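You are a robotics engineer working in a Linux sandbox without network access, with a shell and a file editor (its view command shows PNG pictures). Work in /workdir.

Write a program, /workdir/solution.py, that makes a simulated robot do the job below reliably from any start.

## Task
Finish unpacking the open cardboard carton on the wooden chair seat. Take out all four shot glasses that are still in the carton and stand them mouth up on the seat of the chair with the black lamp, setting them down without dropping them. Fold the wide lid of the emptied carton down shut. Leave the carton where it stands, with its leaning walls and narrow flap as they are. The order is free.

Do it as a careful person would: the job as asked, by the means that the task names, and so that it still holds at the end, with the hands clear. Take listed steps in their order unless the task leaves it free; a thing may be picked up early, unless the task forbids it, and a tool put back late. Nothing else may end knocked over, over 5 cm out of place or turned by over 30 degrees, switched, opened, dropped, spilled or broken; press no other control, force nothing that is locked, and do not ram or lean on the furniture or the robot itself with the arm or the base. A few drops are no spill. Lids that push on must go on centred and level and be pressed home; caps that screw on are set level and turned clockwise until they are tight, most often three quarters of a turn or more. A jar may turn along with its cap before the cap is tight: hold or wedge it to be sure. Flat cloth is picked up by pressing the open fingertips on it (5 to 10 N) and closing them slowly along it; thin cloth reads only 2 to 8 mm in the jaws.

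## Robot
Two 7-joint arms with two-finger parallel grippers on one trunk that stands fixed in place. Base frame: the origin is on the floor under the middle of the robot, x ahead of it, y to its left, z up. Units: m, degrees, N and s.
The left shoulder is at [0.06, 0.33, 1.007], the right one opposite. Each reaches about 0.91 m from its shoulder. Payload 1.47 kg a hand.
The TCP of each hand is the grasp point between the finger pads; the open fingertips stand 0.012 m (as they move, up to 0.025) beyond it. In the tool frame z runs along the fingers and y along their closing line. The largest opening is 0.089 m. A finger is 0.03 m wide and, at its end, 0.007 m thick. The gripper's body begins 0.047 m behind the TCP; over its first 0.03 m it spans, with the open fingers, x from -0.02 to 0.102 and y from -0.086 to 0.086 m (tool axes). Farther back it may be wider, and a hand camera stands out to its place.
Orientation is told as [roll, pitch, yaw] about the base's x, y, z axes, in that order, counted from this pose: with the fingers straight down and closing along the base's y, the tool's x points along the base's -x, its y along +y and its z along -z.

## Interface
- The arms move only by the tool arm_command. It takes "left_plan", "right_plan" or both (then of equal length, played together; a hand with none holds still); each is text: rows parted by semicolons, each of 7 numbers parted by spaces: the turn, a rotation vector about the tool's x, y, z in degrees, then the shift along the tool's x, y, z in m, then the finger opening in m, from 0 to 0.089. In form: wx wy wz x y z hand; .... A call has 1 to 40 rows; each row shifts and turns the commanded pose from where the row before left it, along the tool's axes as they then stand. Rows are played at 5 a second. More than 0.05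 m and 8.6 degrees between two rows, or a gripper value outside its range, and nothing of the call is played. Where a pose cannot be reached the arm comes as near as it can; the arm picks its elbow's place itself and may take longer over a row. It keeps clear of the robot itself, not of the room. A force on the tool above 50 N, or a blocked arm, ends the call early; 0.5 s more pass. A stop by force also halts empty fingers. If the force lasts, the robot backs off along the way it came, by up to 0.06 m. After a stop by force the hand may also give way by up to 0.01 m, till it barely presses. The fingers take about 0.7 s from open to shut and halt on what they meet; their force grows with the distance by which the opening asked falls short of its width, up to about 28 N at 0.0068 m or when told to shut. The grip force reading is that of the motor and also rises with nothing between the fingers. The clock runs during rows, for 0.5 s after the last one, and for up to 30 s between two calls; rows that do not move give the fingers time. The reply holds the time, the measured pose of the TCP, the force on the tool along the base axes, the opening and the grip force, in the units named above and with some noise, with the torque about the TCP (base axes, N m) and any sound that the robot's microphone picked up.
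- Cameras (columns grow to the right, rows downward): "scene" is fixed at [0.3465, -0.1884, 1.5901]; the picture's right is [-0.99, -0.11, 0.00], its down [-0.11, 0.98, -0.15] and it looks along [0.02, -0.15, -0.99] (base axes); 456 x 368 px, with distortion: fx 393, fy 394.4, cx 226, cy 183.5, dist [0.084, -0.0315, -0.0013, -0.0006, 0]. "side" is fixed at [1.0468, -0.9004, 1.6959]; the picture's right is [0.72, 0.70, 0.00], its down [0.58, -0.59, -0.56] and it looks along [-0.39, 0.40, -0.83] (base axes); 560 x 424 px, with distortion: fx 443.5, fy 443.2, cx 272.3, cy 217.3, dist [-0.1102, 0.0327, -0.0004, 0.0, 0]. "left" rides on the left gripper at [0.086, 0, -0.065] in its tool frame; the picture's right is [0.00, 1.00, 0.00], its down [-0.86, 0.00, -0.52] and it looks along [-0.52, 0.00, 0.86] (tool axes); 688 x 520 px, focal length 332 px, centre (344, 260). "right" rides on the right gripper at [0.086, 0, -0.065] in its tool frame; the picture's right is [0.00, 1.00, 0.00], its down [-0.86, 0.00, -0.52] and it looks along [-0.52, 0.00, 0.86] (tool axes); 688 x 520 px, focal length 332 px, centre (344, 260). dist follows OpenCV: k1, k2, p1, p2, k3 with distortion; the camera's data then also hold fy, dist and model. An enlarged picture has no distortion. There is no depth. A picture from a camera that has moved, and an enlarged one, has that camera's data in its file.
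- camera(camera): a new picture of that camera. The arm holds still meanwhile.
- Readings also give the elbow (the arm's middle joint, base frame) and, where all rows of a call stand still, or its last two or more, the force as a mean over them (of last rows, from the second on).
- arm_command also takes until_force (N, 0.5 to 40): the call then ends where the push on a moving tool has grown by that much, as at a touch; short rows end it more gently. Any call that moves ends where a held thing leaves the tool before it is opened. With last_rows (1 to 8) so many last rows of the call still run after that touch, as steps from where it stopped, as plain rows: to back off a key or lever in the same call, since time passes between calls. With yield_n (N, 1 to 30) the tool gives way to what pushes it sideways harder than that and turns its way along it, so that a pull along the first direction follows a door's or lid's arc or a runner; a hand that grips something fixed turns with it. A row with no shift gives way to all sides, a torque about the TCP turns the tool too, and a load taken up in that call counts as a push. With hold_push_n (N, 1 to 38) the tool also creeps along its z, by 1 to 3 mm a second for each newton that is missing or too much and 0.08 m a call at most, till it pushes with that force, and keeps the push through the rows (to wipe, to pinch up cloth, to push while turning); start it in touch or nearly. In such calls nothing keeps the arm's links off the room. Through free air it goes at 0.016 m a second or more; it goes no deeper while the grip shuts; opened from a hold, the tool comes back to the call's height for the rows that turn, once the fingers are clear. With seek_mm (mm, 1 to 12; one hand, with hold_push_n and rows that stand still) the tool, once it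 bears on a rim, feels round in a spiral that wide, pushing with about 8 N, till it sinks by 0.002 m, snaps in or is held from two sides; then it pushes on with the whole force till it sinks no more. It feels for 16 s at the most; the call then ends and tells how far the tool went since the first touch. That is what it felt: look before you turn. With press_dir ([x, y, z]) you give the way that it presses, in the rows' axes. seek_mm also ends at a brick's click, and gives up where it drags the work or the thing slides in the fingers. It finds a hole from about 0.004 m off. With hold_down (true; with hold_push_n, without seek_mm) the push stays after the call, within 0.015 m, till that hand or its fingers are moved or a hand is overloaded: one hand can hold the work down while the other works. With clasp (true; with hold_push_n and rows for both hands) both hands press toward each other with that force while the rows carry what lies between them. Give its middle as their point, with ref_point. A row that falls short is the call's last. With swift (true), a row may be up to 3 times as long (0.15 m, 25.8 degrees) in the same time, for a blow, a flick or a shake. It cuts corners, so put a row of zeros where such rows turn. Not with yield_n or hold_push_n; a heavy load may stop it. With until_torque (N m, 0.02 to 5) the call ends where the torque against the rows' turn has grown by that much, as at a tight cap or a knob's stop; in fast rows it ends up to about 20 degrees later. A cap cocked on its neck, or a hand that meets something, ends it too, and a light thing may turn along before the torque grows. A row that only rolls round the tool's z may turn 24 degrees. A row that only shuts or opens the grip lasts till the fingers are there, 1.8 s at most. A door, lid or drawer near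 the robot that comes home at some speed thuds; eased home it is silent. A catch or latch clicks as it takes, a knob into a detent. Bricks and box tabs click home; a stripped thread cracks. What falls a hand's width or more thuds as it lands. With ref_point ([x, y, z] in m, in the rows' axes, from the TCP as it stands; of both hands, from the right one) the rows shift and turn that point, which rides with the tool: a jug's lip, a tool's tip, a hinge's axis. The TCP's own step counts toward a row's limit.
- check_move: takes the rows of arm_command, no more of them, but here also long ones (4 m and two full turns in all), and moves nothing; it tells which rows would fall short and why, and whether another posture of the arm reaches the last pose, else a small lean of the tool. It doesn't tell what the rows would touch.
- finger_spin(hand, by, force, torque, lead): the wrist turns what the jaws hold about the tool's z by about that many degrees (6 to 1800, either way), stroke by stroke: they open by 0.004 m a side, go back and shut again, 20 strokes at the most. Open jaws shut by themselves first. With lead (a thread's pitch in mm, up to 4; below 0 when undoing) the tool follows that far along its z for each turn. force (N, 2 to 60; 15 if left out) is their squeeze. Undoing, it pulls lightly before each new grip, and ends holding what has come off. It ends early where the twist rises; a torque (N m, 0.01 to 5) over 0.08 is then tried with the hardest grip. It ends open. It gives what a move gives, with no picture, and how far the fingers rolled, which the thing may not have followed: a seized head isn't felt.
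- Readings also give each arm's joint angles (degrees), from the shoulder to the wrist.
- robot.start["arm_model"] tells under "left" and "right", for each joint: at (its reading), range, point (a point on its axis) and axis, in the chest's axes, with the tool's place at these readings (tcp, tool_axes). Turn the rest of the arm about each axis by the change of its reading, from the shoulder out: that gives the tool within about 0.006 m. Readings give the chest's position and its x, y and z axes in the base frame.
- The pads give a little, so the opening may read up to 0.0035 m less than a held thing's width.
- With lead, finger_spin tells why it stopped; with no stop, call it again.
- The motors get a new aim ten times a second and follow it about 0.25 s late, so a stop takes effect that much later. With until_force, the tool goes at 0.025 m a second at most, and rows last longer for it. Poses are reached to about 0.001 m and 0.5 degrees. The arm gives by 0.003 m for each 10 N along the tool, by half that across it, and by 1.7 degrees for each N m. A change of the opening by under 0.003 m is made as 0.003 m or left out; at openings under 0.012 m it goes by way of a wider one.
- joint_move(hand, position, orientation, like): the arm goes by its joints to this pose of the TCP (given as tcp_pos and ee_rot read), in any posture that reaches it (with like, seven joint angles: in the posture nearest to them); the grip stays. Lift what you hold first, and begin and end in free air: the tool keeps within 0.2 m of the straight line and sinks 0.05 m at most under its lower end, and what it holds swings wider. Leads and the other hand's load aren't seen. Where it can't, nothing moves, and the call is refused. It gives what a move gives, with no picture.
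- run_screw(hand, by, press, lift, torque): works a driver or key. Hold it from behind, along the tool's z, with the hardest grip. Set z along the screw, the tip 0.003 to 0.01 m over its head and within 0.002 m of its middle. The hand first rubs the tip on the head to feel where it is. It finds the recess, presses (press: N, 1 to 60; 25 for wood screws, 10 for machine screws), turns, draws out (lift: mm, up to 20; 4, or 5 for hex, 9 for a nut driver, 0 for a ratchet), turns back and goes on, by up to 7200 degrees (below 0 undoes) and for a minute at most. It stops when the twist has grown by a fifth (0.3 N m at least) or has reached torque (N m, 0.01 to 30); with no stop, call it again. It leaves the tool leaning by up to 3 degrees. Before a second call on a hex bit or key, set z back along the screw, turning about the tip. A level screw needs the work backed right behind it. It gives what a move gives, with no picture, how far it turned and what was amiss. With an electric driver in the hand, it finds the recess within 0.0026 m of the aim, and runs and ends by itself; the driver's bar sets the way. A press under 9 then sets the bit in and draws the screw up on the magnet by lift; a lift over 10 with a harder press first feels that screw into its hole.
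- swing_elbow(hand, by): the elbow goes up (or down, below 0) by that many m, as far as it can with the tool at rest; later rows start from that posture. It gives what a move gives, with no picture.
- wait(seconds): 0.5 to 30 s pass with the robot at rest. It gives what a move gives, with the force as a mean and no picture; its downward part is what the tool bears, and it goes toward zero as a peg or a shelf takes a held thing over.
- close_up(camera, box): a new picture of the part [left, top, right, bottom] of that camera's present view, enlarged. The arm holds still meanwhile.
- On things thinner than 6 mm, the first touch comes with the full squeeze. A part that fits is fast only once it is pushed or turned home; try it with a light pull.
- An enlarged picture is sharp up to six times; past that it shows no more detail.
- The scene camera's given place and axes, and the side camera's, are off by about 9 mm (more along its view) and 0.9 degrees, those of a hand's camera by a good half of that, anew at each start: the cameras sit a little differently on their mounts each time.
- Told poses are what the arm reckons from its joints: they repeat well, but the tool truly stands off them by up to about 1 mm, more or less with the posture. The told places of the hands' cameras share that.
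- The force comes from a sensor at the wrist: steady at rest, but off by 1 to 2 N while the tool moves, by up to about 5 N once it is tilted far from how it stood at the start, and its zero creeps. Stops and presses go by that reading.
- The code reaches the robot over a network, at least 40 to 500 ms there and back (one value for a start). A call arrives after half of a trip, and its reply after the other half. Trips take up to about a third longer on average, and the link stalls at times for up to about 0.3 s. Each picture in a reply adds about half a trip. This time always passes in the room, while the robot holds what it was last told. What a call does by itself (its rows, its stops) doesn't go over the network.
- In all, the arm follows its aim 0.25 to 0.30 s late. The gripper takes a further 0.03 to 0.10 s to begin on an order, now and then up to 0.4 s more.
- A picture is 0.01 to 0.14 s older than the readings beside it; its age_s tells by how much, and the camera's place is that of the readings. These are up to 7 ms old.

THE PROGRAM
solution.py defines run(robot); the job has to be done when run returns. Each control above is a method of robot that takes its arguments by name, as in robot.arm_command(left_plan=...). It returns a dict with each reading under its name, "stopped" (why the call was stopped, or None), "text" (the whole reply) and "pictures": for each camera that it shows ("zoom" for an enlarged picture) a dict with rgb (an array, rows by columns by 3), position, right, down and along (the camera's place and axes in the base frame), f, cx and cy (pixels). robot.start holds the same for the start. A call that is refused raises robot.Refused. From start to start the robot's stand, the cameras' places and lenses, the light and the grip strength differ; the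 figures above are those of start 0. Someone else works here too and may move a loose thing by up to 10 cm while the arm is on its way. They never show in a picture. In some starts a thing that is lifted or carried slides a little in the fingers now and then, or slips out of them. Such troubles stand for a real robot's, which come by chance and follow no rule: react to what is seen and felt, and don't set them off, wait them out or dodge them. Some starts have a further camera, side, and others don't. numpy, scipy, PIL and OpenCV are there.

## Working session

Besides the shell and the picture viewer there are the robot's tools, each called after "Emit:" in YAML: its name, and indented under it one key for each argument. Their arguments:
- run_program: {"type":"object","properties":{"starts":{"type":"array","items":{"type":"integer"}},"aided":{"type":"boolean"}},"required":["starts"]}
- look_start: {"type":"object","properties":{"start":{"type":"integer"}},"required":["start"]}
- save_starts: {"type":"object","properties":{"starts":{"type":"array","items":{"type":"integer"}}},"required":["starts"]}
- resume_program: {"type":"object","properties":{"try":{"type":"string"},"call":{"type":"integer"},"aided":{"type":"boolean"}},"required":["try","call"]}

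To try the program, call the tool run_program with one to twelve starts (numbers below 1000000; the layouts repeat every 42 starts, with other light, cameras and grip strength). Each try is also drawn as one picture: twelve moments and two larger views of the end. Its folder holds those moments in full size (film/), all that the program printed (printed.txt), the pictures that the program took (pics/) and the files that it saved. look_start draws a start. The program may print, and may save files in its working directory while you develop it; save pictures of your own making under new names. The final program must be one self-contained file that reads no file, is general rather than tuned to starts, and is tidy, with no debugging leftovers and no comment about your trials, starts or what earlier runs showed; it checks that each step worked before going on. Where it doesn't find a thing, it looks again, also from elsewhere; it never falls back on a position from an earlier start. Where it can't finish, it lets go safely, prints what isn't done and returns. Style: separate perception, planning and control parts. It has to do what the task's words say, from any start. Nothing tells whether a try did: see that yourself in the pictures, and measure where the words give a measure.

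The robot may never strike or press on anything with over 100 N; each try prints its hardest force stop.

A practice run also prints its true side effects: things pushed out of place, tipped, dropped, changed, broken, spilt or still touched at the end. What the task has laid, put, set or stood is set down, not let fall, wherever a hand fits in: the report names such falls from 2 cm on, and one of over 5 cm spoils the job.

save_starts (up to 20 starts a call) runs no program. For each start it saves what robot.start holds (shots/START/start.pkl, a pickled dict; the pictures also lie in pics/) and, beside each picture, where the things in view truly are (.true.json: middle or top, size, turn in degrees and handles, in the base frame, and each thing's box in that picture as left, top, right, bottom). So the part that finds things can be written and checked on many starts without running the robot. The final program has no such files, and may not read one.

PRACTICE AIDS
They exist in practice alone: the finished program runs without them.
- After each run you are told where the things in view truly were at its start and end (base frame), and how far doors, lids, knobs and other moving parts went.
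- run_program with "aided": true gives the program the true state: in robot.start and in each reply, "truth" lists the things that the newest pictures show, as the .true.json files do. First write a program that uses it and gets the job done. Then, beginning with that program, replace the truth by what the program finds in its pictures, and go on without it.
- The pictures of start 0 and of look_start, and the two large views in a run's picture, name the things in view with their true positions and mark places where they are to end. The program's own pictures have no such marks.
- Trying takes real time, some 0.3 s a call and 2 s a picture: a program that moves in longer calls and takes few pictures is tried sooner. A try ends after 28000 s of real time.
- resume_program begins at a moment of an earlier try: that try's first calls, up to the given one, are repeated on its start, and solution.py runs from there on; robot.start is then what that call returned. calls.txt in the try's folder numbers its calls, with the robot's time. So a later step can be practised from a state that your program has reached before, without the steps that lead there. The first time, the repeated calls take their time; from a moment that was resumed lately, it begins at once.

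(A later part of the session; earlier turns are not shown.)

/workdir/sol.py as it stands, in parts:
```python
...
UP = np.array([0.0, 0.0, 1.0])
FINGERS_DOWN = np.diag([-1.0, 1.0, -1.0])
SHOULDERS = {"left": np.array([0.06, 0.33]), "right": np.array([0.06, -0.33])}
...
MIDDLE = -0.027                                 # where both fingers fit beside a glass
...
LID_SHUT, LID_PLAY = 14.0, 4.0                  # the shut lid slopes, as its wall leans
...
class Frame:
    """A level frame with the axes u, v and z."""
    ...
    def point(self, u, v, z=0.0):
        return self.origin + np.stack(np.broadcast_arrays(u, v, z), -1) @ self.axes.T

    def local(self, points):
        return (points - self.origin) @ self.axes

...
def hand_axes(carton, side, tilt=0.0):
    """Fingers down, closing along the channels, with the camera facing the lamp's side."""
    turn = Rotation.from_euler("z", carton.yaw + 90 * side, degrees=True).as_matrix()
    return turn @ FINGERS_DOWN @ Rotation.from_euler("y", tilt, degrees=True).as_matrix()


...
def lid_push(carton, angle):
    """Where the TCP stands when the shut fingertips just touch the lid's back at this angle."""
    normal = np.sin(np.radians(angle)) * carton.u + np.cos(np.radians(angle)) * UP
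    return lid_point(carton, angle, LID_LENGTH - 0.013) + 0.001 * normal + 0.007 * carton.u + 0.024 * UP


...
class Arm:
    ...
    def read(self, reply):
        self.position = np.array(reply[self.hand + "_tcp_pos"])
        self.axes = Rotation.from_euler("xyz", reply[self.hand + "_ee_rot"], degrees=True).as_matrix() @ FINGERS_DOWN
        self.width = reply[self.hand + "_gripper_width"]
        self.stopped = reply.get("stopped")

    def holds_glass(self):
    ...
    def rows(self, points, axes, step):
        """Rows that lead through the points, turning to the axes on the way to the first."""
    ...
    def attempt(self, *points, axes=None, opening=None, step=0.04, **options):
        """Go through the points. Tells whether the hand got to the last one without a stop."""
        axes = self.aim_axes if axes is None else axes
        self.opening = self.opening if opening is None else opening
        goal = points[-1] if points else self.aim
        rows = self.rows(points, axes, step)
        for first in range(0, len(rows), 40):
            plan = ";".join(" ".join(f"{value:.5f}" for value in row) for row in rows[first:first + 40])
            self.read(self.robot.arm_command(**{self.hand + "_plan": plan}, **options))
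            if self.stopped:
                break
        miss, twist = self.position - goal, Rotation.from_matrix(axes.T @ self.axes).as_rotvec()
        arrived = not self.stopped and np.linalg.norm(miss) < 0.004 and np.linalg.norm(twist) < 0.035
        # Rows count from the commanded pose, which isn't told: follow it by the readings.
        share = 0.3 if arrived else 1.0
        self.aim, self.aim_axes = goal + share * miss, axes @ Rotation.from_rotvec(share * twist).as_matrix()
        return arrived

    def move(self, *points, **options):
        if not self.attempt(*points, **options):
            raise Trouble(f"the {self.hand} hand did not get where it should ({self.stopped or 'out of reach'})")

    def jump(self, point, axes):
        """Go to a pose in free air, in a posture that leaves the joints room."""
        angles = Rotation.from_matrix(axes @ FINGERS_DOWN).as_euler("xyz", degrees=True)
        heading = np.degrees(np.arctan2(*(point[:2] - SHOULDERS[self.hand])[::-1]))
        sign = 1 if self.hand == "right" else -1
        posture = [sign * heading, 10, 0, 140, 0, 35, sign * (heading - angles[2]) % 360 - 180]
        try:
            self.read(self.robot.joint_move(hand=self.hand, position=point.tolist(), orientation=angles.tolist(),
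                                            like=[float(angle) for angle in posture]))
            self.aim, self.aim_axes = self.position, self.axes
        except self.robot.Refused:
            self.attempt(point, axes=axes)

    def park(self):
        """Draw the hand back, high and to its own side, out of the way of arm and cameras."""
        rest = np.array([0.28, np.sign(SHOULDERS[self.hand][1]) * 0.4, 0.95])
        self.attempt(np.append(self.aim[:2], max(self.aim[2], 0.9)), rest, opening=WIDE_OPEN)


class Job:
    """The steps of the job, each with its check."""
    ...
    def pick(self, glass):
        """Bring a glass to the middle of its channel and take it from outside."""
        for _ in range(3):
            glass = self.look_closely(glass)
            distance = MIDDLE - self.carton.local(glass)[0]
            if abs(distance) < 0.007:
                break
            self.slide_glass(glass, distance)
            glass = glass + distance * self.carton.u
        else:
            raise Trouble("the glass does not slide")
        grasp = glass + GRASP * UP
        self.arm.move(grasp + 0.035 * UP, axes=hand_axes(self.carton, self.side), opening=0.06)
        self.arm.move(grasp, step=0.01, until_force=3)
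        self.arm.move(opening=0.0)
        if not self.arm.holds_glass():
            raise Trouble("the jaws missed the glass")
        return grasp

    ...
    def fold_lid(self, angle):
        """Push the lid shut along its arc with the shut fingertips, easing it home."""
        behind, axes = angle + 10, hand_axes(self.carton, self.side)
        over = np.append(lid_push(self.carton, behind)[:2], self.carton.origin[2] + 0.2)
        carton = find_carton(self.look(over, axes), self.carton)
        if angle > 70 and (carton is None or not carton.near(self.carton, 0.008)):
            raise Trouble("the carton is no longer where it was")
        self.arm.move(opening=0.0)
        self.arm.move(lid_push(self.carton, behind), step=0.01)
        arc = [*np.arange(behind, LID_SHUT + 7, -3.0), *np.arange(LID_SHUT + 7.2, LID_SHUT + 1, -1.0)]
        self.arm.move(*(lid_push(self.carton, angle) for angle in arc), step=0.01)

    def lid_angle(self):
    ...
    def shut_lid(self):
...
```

```bash
cd /workdir && cp sol.py sol_v14.py && python - <<'EOF'
s=open('sol.py').read()
def rep(a,b):
    global s
    assert s.count(a)==1,(s.count(a),a)
    s=s.replace(a,b)
rep('''        self.stopped = reply.get("stopped")
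''','''        self.wrist = reply[self.hand + "_joint angles"][-1]
        self.stopped = reply.get("stopped")
''')
rep('''        for first in range(0, len(rows), 40):
            plan = ";".join(" ".join(f"{value:.5f}" for value in row) for row in rows[first:first + 40])
            self.read(self.robot.arm_command(**{self.hand + "_plan": plan}, **options))
            if self.stopped:
                break
        miss, twist''','''        for first in range(0, len(rows), 40):
            plan = ";".join(" ".join(f"{value:.5f}" for value in row) for row in rows[first:first + 40])
            self.read(self.robot.arm_command(**{self.hand + "_plan": plan}, **options))
            if self.stopped:
                break
        if not self.stopped and np.linalg.norm(self.position - goal) > 0.0025:
            self.read(self.robot.wait(seconds=0.5))
        miss, twist''')
rep('''        """Go to a pose in free air, in a posture that leaves the joints room."""
        angles = Rotation.from_matrix(axes @ FINGERS_DOWN).as_euler("xyz", degrees=True)
        heading = np.degrees(np.arctan2(*(point[:2] - SHOULDERS[self.hand])[::-1]))
        sign = 1 if self.hand == "right" else -1
        posture = [sign * heading, 10, 0, 140, 0, 35, sign * (heading - angles[2]) % 360 - 180]
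''','''        """Go to a pose in free air with the elbow up, and swung aside by so many degrees."""
        angles = Rotation.from_matrix(axes @ FINGERS_DOWN).as_euler("xyz", degrees=True)
        heading = np.degrees(np.arctan2(*(point[:2] - SHOULDERS[self.hand])[::-1]))
        sign = 1 if self.hand == "right" else -1
        posture = [sign * heading + swing, 10, -swing, 145, swing, 30,
                   sign * (heading - angles[2]) % 360 - 180 - swing]
''')
rep('def jump(self, point, axes):','def jump(self, point, axes, swing=0.0):')
rep('''    def park(self):''','''    def unwind(self, point, axes):
        """If the wrist is nearly wound up, go to this high pose and change to a posture that frees it."""
        if abs(self.wrist) > 150:
            swing = 40 * np.sign(self.wrist)
            self.attempt(point, axes=axes)
            self.jump(point, axes, swing)

    def park(self):''')
rep('''        """Bring a glass to the middle of its channel and take it from outside."""
''','''        """Bring a glass to the middle of its channel and take it from outside."""
        self.arm.unwind(self.carton.point(MIDDLE, self.carton.local(glass)[1], 0.26), hand_axes(self.carton, self.side))
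''')
rep('''        arc = [*np.arange(behind, LID_SHUT + 7, -3.0), *np.arange(LID_SHUT + 7.2, LID_SHUT + 1, -1.0)]
        self.arm.move(*(lid_push(self.carton, angle) for angle in arc), step=0.01)
''','''        arc = [*np.arange(behind, LID_SHUT + 7, -3.0), *np.linspace(LID_SHUT + 7, LID_SHUT + END, 12)]
        self.arm.move(*(lid_push(self.carton, angle) for angle in arc), step=0.01)
        self.arm.move(self.arm.aim + 0.02 * UP, step=0.005)
''')
open('sol.py','w').write(s)
EOF
grep -n "" runs/014_start16/calls.txt | sed -n 110,118p
cat > lidtest.py <<'EOF'

END = 0.0
def _short(robot):
    job = Job(robot)
    job.arm = job.arms["right"]
    job.carton = Frame([0.4688, 0.0118, 0.5157], 44); job.side = -1
    job.mount = np.array(MOUNT)
    job.shut_lid()
_run = _short
EOF
grep calibrate runs/014_start1[169]/log.txt
```

```text
110:110 181.1 s camera
111:111 183.1 s arm_command
112:112 183.1 s camera
113:113 186.0 s arm_command
114:114 186.1 s camera
115:115 188.5 s arm_command
116:116 188.6 s camera
117:117 190.9 s arm_command
118:118 193.0 s arm_command
runs/014_start11/log.txt:     calibrate [[ 0.0032  0.0021  0.0061 -0.0006  0.0018 -0.0069], 0.515]
runs/014_start16/log.txt:     calibrate [[-0.0046  0.0064  0.0087  0.0036  0.0008 -0.0075], 0.516]
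runs/014_start19/log.txt:     calibrate [[0.0011 0.0021 0.0075 0.003  0.0063 0.0001], 0.516]
```

```bash
cd /workdir && cat sol.py devtail.py lidtest.py > solution.py && echo "MOUNT=[-0.0046,0.0064,0.0087,0.0036,0.0008,-0.0075]" >> solution.py
```

```text
(no output)
```

Emit:
resume_program:
  try: "014_start16"
  call: 112

```text
start 16: the program ran to its end; ended at 207 s after 12 calls; force stops 0; side effects: none; picture: runs/018_start16/film.png
truly, at the start (base frame, m): shot glass middle [0.377, 0.031, 0.484], turned 138.0 degrees; right chair seat top [0.774, -0.123, 0.45], turned -45.0 degrees; shot glass middle [0.522, -0.043, 0.484], turned -87.0 degrees; shot glass middle [0.451, 0.031, 0.484], turned 147.0 degrees; shot glass middle [0.448, -0.043, 0.484], turned 139.0 degrees; chair carton lid middle [0.536, 0.077, 0.581], turned to 72.0 degrees (shut 0.0, open 100.0); chair carton slotted tuck middle [0.349, -0.102, 0.537], turned to 0.0 degrees (shut 0.0, open 80.0); chair carton top flap middle [0.361, -0.091, 0.514], turned to 100.0 degrees (shut 0.0, open 100.0); chair carton back wall middle [0.534, 0.074, 0.485], turned to 14.0 degrees (shut 0.0, open 90.0); chair carton middle [0.469, 0.012, 0.483], turned -46.0 degrees; chair carton front wall middle [0.393, -0.06, 0.475], turned to 45.0 degrees (shut 0.0, open 90.0); left wooden chair middle [0.496, 0.25, 0.467], turned -45.0 degrees; lamp head middle [0.918, -0.169, 0.862], turned to -0.1 degrees (shut -20.0, open 70.0)
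truly, at the end (base frame, m): shot glass middle [0.573, -0.124, 0.482], turned 138.0 degrees; right chair seat top [0.774, -0.123, 0.45], turned -45.0 degrees; shot glass middle [0.704, -0.247, 0.482], turned -85.0 degrees; shot glass middle [0.616, -0.166, 0.482], turned 139.0 degrees; shot glass middle [0.661, -0.206, 0.482], turned 138.0 degrees; chair carton lid middle [0.495, 0.038, 0.533], turned to -0.0 degrees (shut 0.0, open 100.0); chair carton slotted tuck middle [0.348, -0.103, 0.536], turned to 0.0 degrees (shut 0.0, open 80.0); chair carton top flap middle [0.36, -0.092, 0.513], turned to 100.4 degrees (shut 0.0, open 100.0); chair carton middle [0.469, 0.012, 0.483], turned -46.0 degrees; chair carton front wall middle [0.393, -0.061, 0.475], turned to 45.7 degrees (shut 0.0, open 90.0); chair carton back wall middle [0.533, 0.074, 0.485], turned to 13.5 degrees (shut 0.0, open 90.0); left wooden chair middle [0.496, 0.25, 0.467], turned -45.0 degrees
truly, parts that move: chair carton lid turns from 0 (shut) to 100 (open) degrees: 72 at the start, -0 to 72 on the way, -0 at the end; chair carton slotted tuck turns from 0 (shut) to 80 (open) degrees: 0 at the start, 0 to 0 on the way, 0 at the end; chair carton top flap turns from 0 (shut) to 100 (open) degrees: 100 at the start, 100 to 100.4 on the way, 100.4 at the end; chair carton back wall turns from 0 (shut) to 90 (open) degrees: 14 at the start, 13.5 to 14.1 on the way, 13.5 at the end; chair carton front wall turns from 0 (shut) to 90 (open) degrees: 45 at the start, 45 to 45.7 on the way, 45.7 at the end; lamp head turns from -20 (shut) to 70 (open) degrees: -0.1 at the start, -0.1 to -0.1 on the way, -0.1 at the end; lamp button slides from 0 (shut) to 2 (open) mm: -0 at the start, -0 to -0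 on the way, -0 at the end; shelf carton front wall turns from 0 (shut) to 90 (open) degrees: -0 at the start, -0 to -0 on the way, -0 at the end
```

```bash
cd /workdir && cut -c1-260 runs/018_start16/log.txt | sed -e 's/J \[.*E \[[^]]*\]//'
```

```text
== shut_lid []
== lid_angle []
  #1 arm_c r 184.7 [0.42, 0.0229, 0.7904] [-0.1, 0.1, -46.3] F [0.7, -0.6, -0.8] w 0.0888 0.1  []
  #2 camera right
     find_lid 87.500
      dividers [0.845, F([0.4678 0.0139 0.5157],44.5)]
     find_carton F([0.4678 0.0139 0.5157],44.5)
     find_lid 87.000
== fold_lid [87.000]
  #3 arm_c r 188.0 [0.5521, 0.0989, 0.7158] [-0.3, 0.1, -45.4] F [0.6, -0.2, -0.3] w 0.0888 0.0  []
  #4 camera right
      dividers [0.709, F([0.4691 0.0112 0.5157],44.0)]
     find_carton F([0.4691 0.0112 0.5157],44.0)
  #5 arm_c r 190.9 [0.5519, 0.099, 0.7145] [-0.3, 0.1, -45.4] F [0.2, -0.2, -0.3] w 0.0 22.2  []
  #6 arm_c r 192.9 [0.5526, 0.0986, 0.6529] [-0.3, 0.1, -45.4] F [0.4, -0.3, -0.2] w 0.0 23.2  []
  #7 arm_c r 201.1 [0.4652, 0.0114, 0.5692] [-0.3, 0.1, -45.4] F [0.2, -0.1, 0.1] w 0.0 22.9  ['heard: thud']
  #8 arm_c r 202.4 [0.4651, 0.0116, 0.5897] [-0.3, 0.1, -45.4] F [0.1, -0.2, -0.4] w 0.0 22.7  []
== withdraw []
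  #9 arm_c r 203.6 [0.4652, 0.0117, 0.5886] [-0.3, 0.1, -45.4] F [-0.1, -0.3, 0.0] w 0.026 0.0  []
  #10 arm_c r 205.3 [0.4653, 0.011, 0.6858] [-0.3, 0.1, -45.4] F [0.3, -0.2, 0.0] w 0.026 0.0  []
== lid_angle []
  #11 arm_c r 207.3 [0.4179, 0.0261, 0.7897] [0.2, 0.0, -45.4] F [0.3, -0.5, -0.2] w 0.0888 0.0  []
  #12 camera right
     find_lid 15.000
```

```bash
cd /workdir && sed -i 's/\*np.linspace(LID_SHUT + 7, LID_SHUT + END, 12)\]/*np.arange(LID_SHUT + 6, LID_SHUT + 3, -1.0), *np.linspace(LID_SHUT + 3, LID_SHUT + END, 21)]/' sol.py && cat sol.py devtail.py lidtest.py > solution.py && echo "MOUNT=[-0.0046,0.0064,0.0087,0.0036,0.0008,-0.0075]" >> solution.py
```

```text
(no output)
```

Emit:
resume_program:
  try: "014_start16"
  call: 112

```text
start 16: the program ran to its end; ended at 208 s after 13 calls; force stops 0; side effects: none; picture: runs/019_start16/film.png
truly, at the start (base frame, m): shot glass middle [0.377, 0.031, 0.484], turned 138.0 degrees; right chair seat top [0.774, -0.123, 0.45], turned -45.0 degrees; shot glass middle [0.522, -0.043, 0.484], turned -87.0 degrees; shot glass middle [0.451, 0.031, 0.484], turned 147.0 degrees; shot glass middle [0.448, -0.043, 0.484], turned 139.0 degrees; chair carton lid middle [0.536, 0.077, 0.581], turned to 72.0 degrees (shut 0.0, open 100.0); chair carton slotted tuck middle [0.349, -0.102, 0.537], turned to 0.0 degrees (shut 0.0, open 80.0); chair carton top flap middle [0.361, -0.091, 0.514], turned to 100.0 degrees (shut 0.0, open 100.0); chair carton back wall middle [0.534, 0.074, 0.485], turned to 14.0 degrees (shut 0.0, open 90.0); chair carton middle [0.469, 0.012, 0.483], turned -46.0 degrees; chair carton front wall middle [0.393, -0.06, 0.475], turned to 45.0 degrees (shut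 0.0, open 90.0); left wooden chair middle [0.496, 0.25, 0.467], turned -45.0 degrees; lamp head middle [0.918, -0.169, 0.862], turned to -0.1 degrees (shut -20.0, open 70.0)
truly, at the end (base frame, m): shot glass middle [0.573, -0.124, 0.482], turned 138.0 degrees; right chair seat top [0.774, -0.123, 0.45], turned -45.0 degrees; shot glass middle [0.704, -0.247, 0.482], turned -85.0 degrees; shot glass middle [0.616, -0.166, 0.482], turned 139.0 degrees; shot glass middle [0.661, -0.206, 0.482], turned 138.0 degrees; chair carton lid middle [0.496, 0.038, 0.533], turned to 0.1 degrees (shut 0.0, open 100.0); chair carton slotted tuck middle [0.348, -0.103, 0.536], turned to 0.0 degrees (shut 0.0, open 80.0); chair carton top flap middle [0.36, -0.092, 0.513], turned to 100.4 degrees (shut 0.0, open 100.0); chair carton middle [0.469, 0.012, 0.483], turned -46.0 degrees; chair carton front wall middle [0.393, -0.061, 0.475], turned to 45.7 degrees (shut 0.0, open 90.0); chair carton back wall middle [0.533, 0.074, 0.485], turned to 13.8 degrees (shut 0.0, open 90.0); left wooden chair middle [0.496, 0.25, 0.467], turned -45.0 degrees
truly, parts that move: chair carton lid turns from 0 (shut) to 100 (open) degrees: 72 at the start, 0.1 to 72 on the way, 0.1 at the end; chair carton slotted tuck turns from 0 (shut) to 80 (open) degrees: 0 at the start, 0 to 0 on the way, 0 at the end; chair carton top flap turns from 0 (shut) to 100 (open) degrees: 100 at the start, 100 to 100.4 on the way, 100.4 at the end; chair carton back wall turns from 0 (shut) to 90 (open) degrees: 14 at the start, 13.8 to 14.1 on the way, 13.8 at the end; chair carton front wall turns from 0 (shut) to 90 (open) degrees: 45 at the start, 45 to 45.7 on the way, 45.7 at the end; lamp head turns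 from -20 (shut) to 70 (open) degrees: -0.1 at the start, -0.1 to -0.1 on the way, -0.1 at the end
```

```bash
cd /workdir && cut -c1-260 runs/019_start16/log.txt | sed -e 's/J \[.*E \[[^]]*\]//' | tail -14
```

```text
      dividers [0.712, F([0.4689 0.0112 0.5157],44.0)]
     find_carton F([0.4689 0.0112 0.5157],44.0)
  #5 arm_c r 189.4 [0.5522, 0.097, 0.7144] [-0.2, 0.1, -45.9] F [0.2, -0.5, -0.3] w 0.0 22.7  []
  #6 arm_c r 191.4 [0.5537, 0.0976, 0.6533] [-0.2, 0.1, -45.9] F [0.2, -0.1, -0.4] w 0.0 23.1  []
  #7 arm_c r 200.0 [0.4659, 0.0119, 0.5728] [-0.2, 0.1, -45.9] F [0.3, -0.2, -0.1] w 0.0 22.6  []
  #8 arm_c r 202.6 [0.4648, 0.0111, 0.5695] [-0.2, 0.1, -45.9] F [-0.1, 0.0, -0.2] w 0.0 22.7  []
  #9 arm_c r 203.9 [0.4649, 0.0115, 0.5893] [-0.2, 0.1, -45.9] F [0.1, -0.3, -0.4] w 0.0 22.7  []
== withdraw []
  #10 arm_c r 205.1 [0.465, 0.0116, 0.5893] [-0.2, 0.1, -45.9] F [0.2, -0.1, -0.2] w 0.026 0.1  []
  #11 arm_c r 206.7 [0.4643, 0.0105, 0.6852] [-0.3, 0.1, -45.9] F [0.2, -0.5, -0.2] w 0.026 0.1  []
== lid_angle []
  #12 arm_c r 208.0 [0.4173, 0.0258, 0.7909] [0.0, 0.1, -45.9] F [0.3, -0.5, -0.2] w 0.0888 0.1  []
  #13 camera right
     find_lid 15.500
```

```bash
cd /workdir && python - <<'EOF'
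s=open('sol.py').read()
a=s.index('        arc = [*np.arange(behind'); b=s.index('\n',a)
s=s[:a]+'''        arc = [*np.arange(behind, LID_SHUT + 7, -3.0), *(LID_SHUT + np.r_[6:2:-1, 2:-0.8:-0.15])]'''+s[b:]
open('sol.py','w').write(s)
EOF
grep -n "arc = " -B3 -A3 sol.py; cat sol.py devtail.py > solution.py
```

```text
733-            raise Trouble("the carton is no longer where it was")
734-        self.arm.move(opening=0.0)
735-        self.arm.move(lid_push(self.carton, behind), step=0.01)
736:        arc = [*np.arange(behind, LID_SHUT + 7, -3.0), *(LID_SHUT + np.r_[6:2:-1, 2:-0.8:-0.15])]
737-        self.arm.move(*(lid_push(self.carton, angle) for angle in arc), step=0.01)
738-        self.arm.move(self.arm.aim + 0.02 * UP, step=0.005)
739-
```

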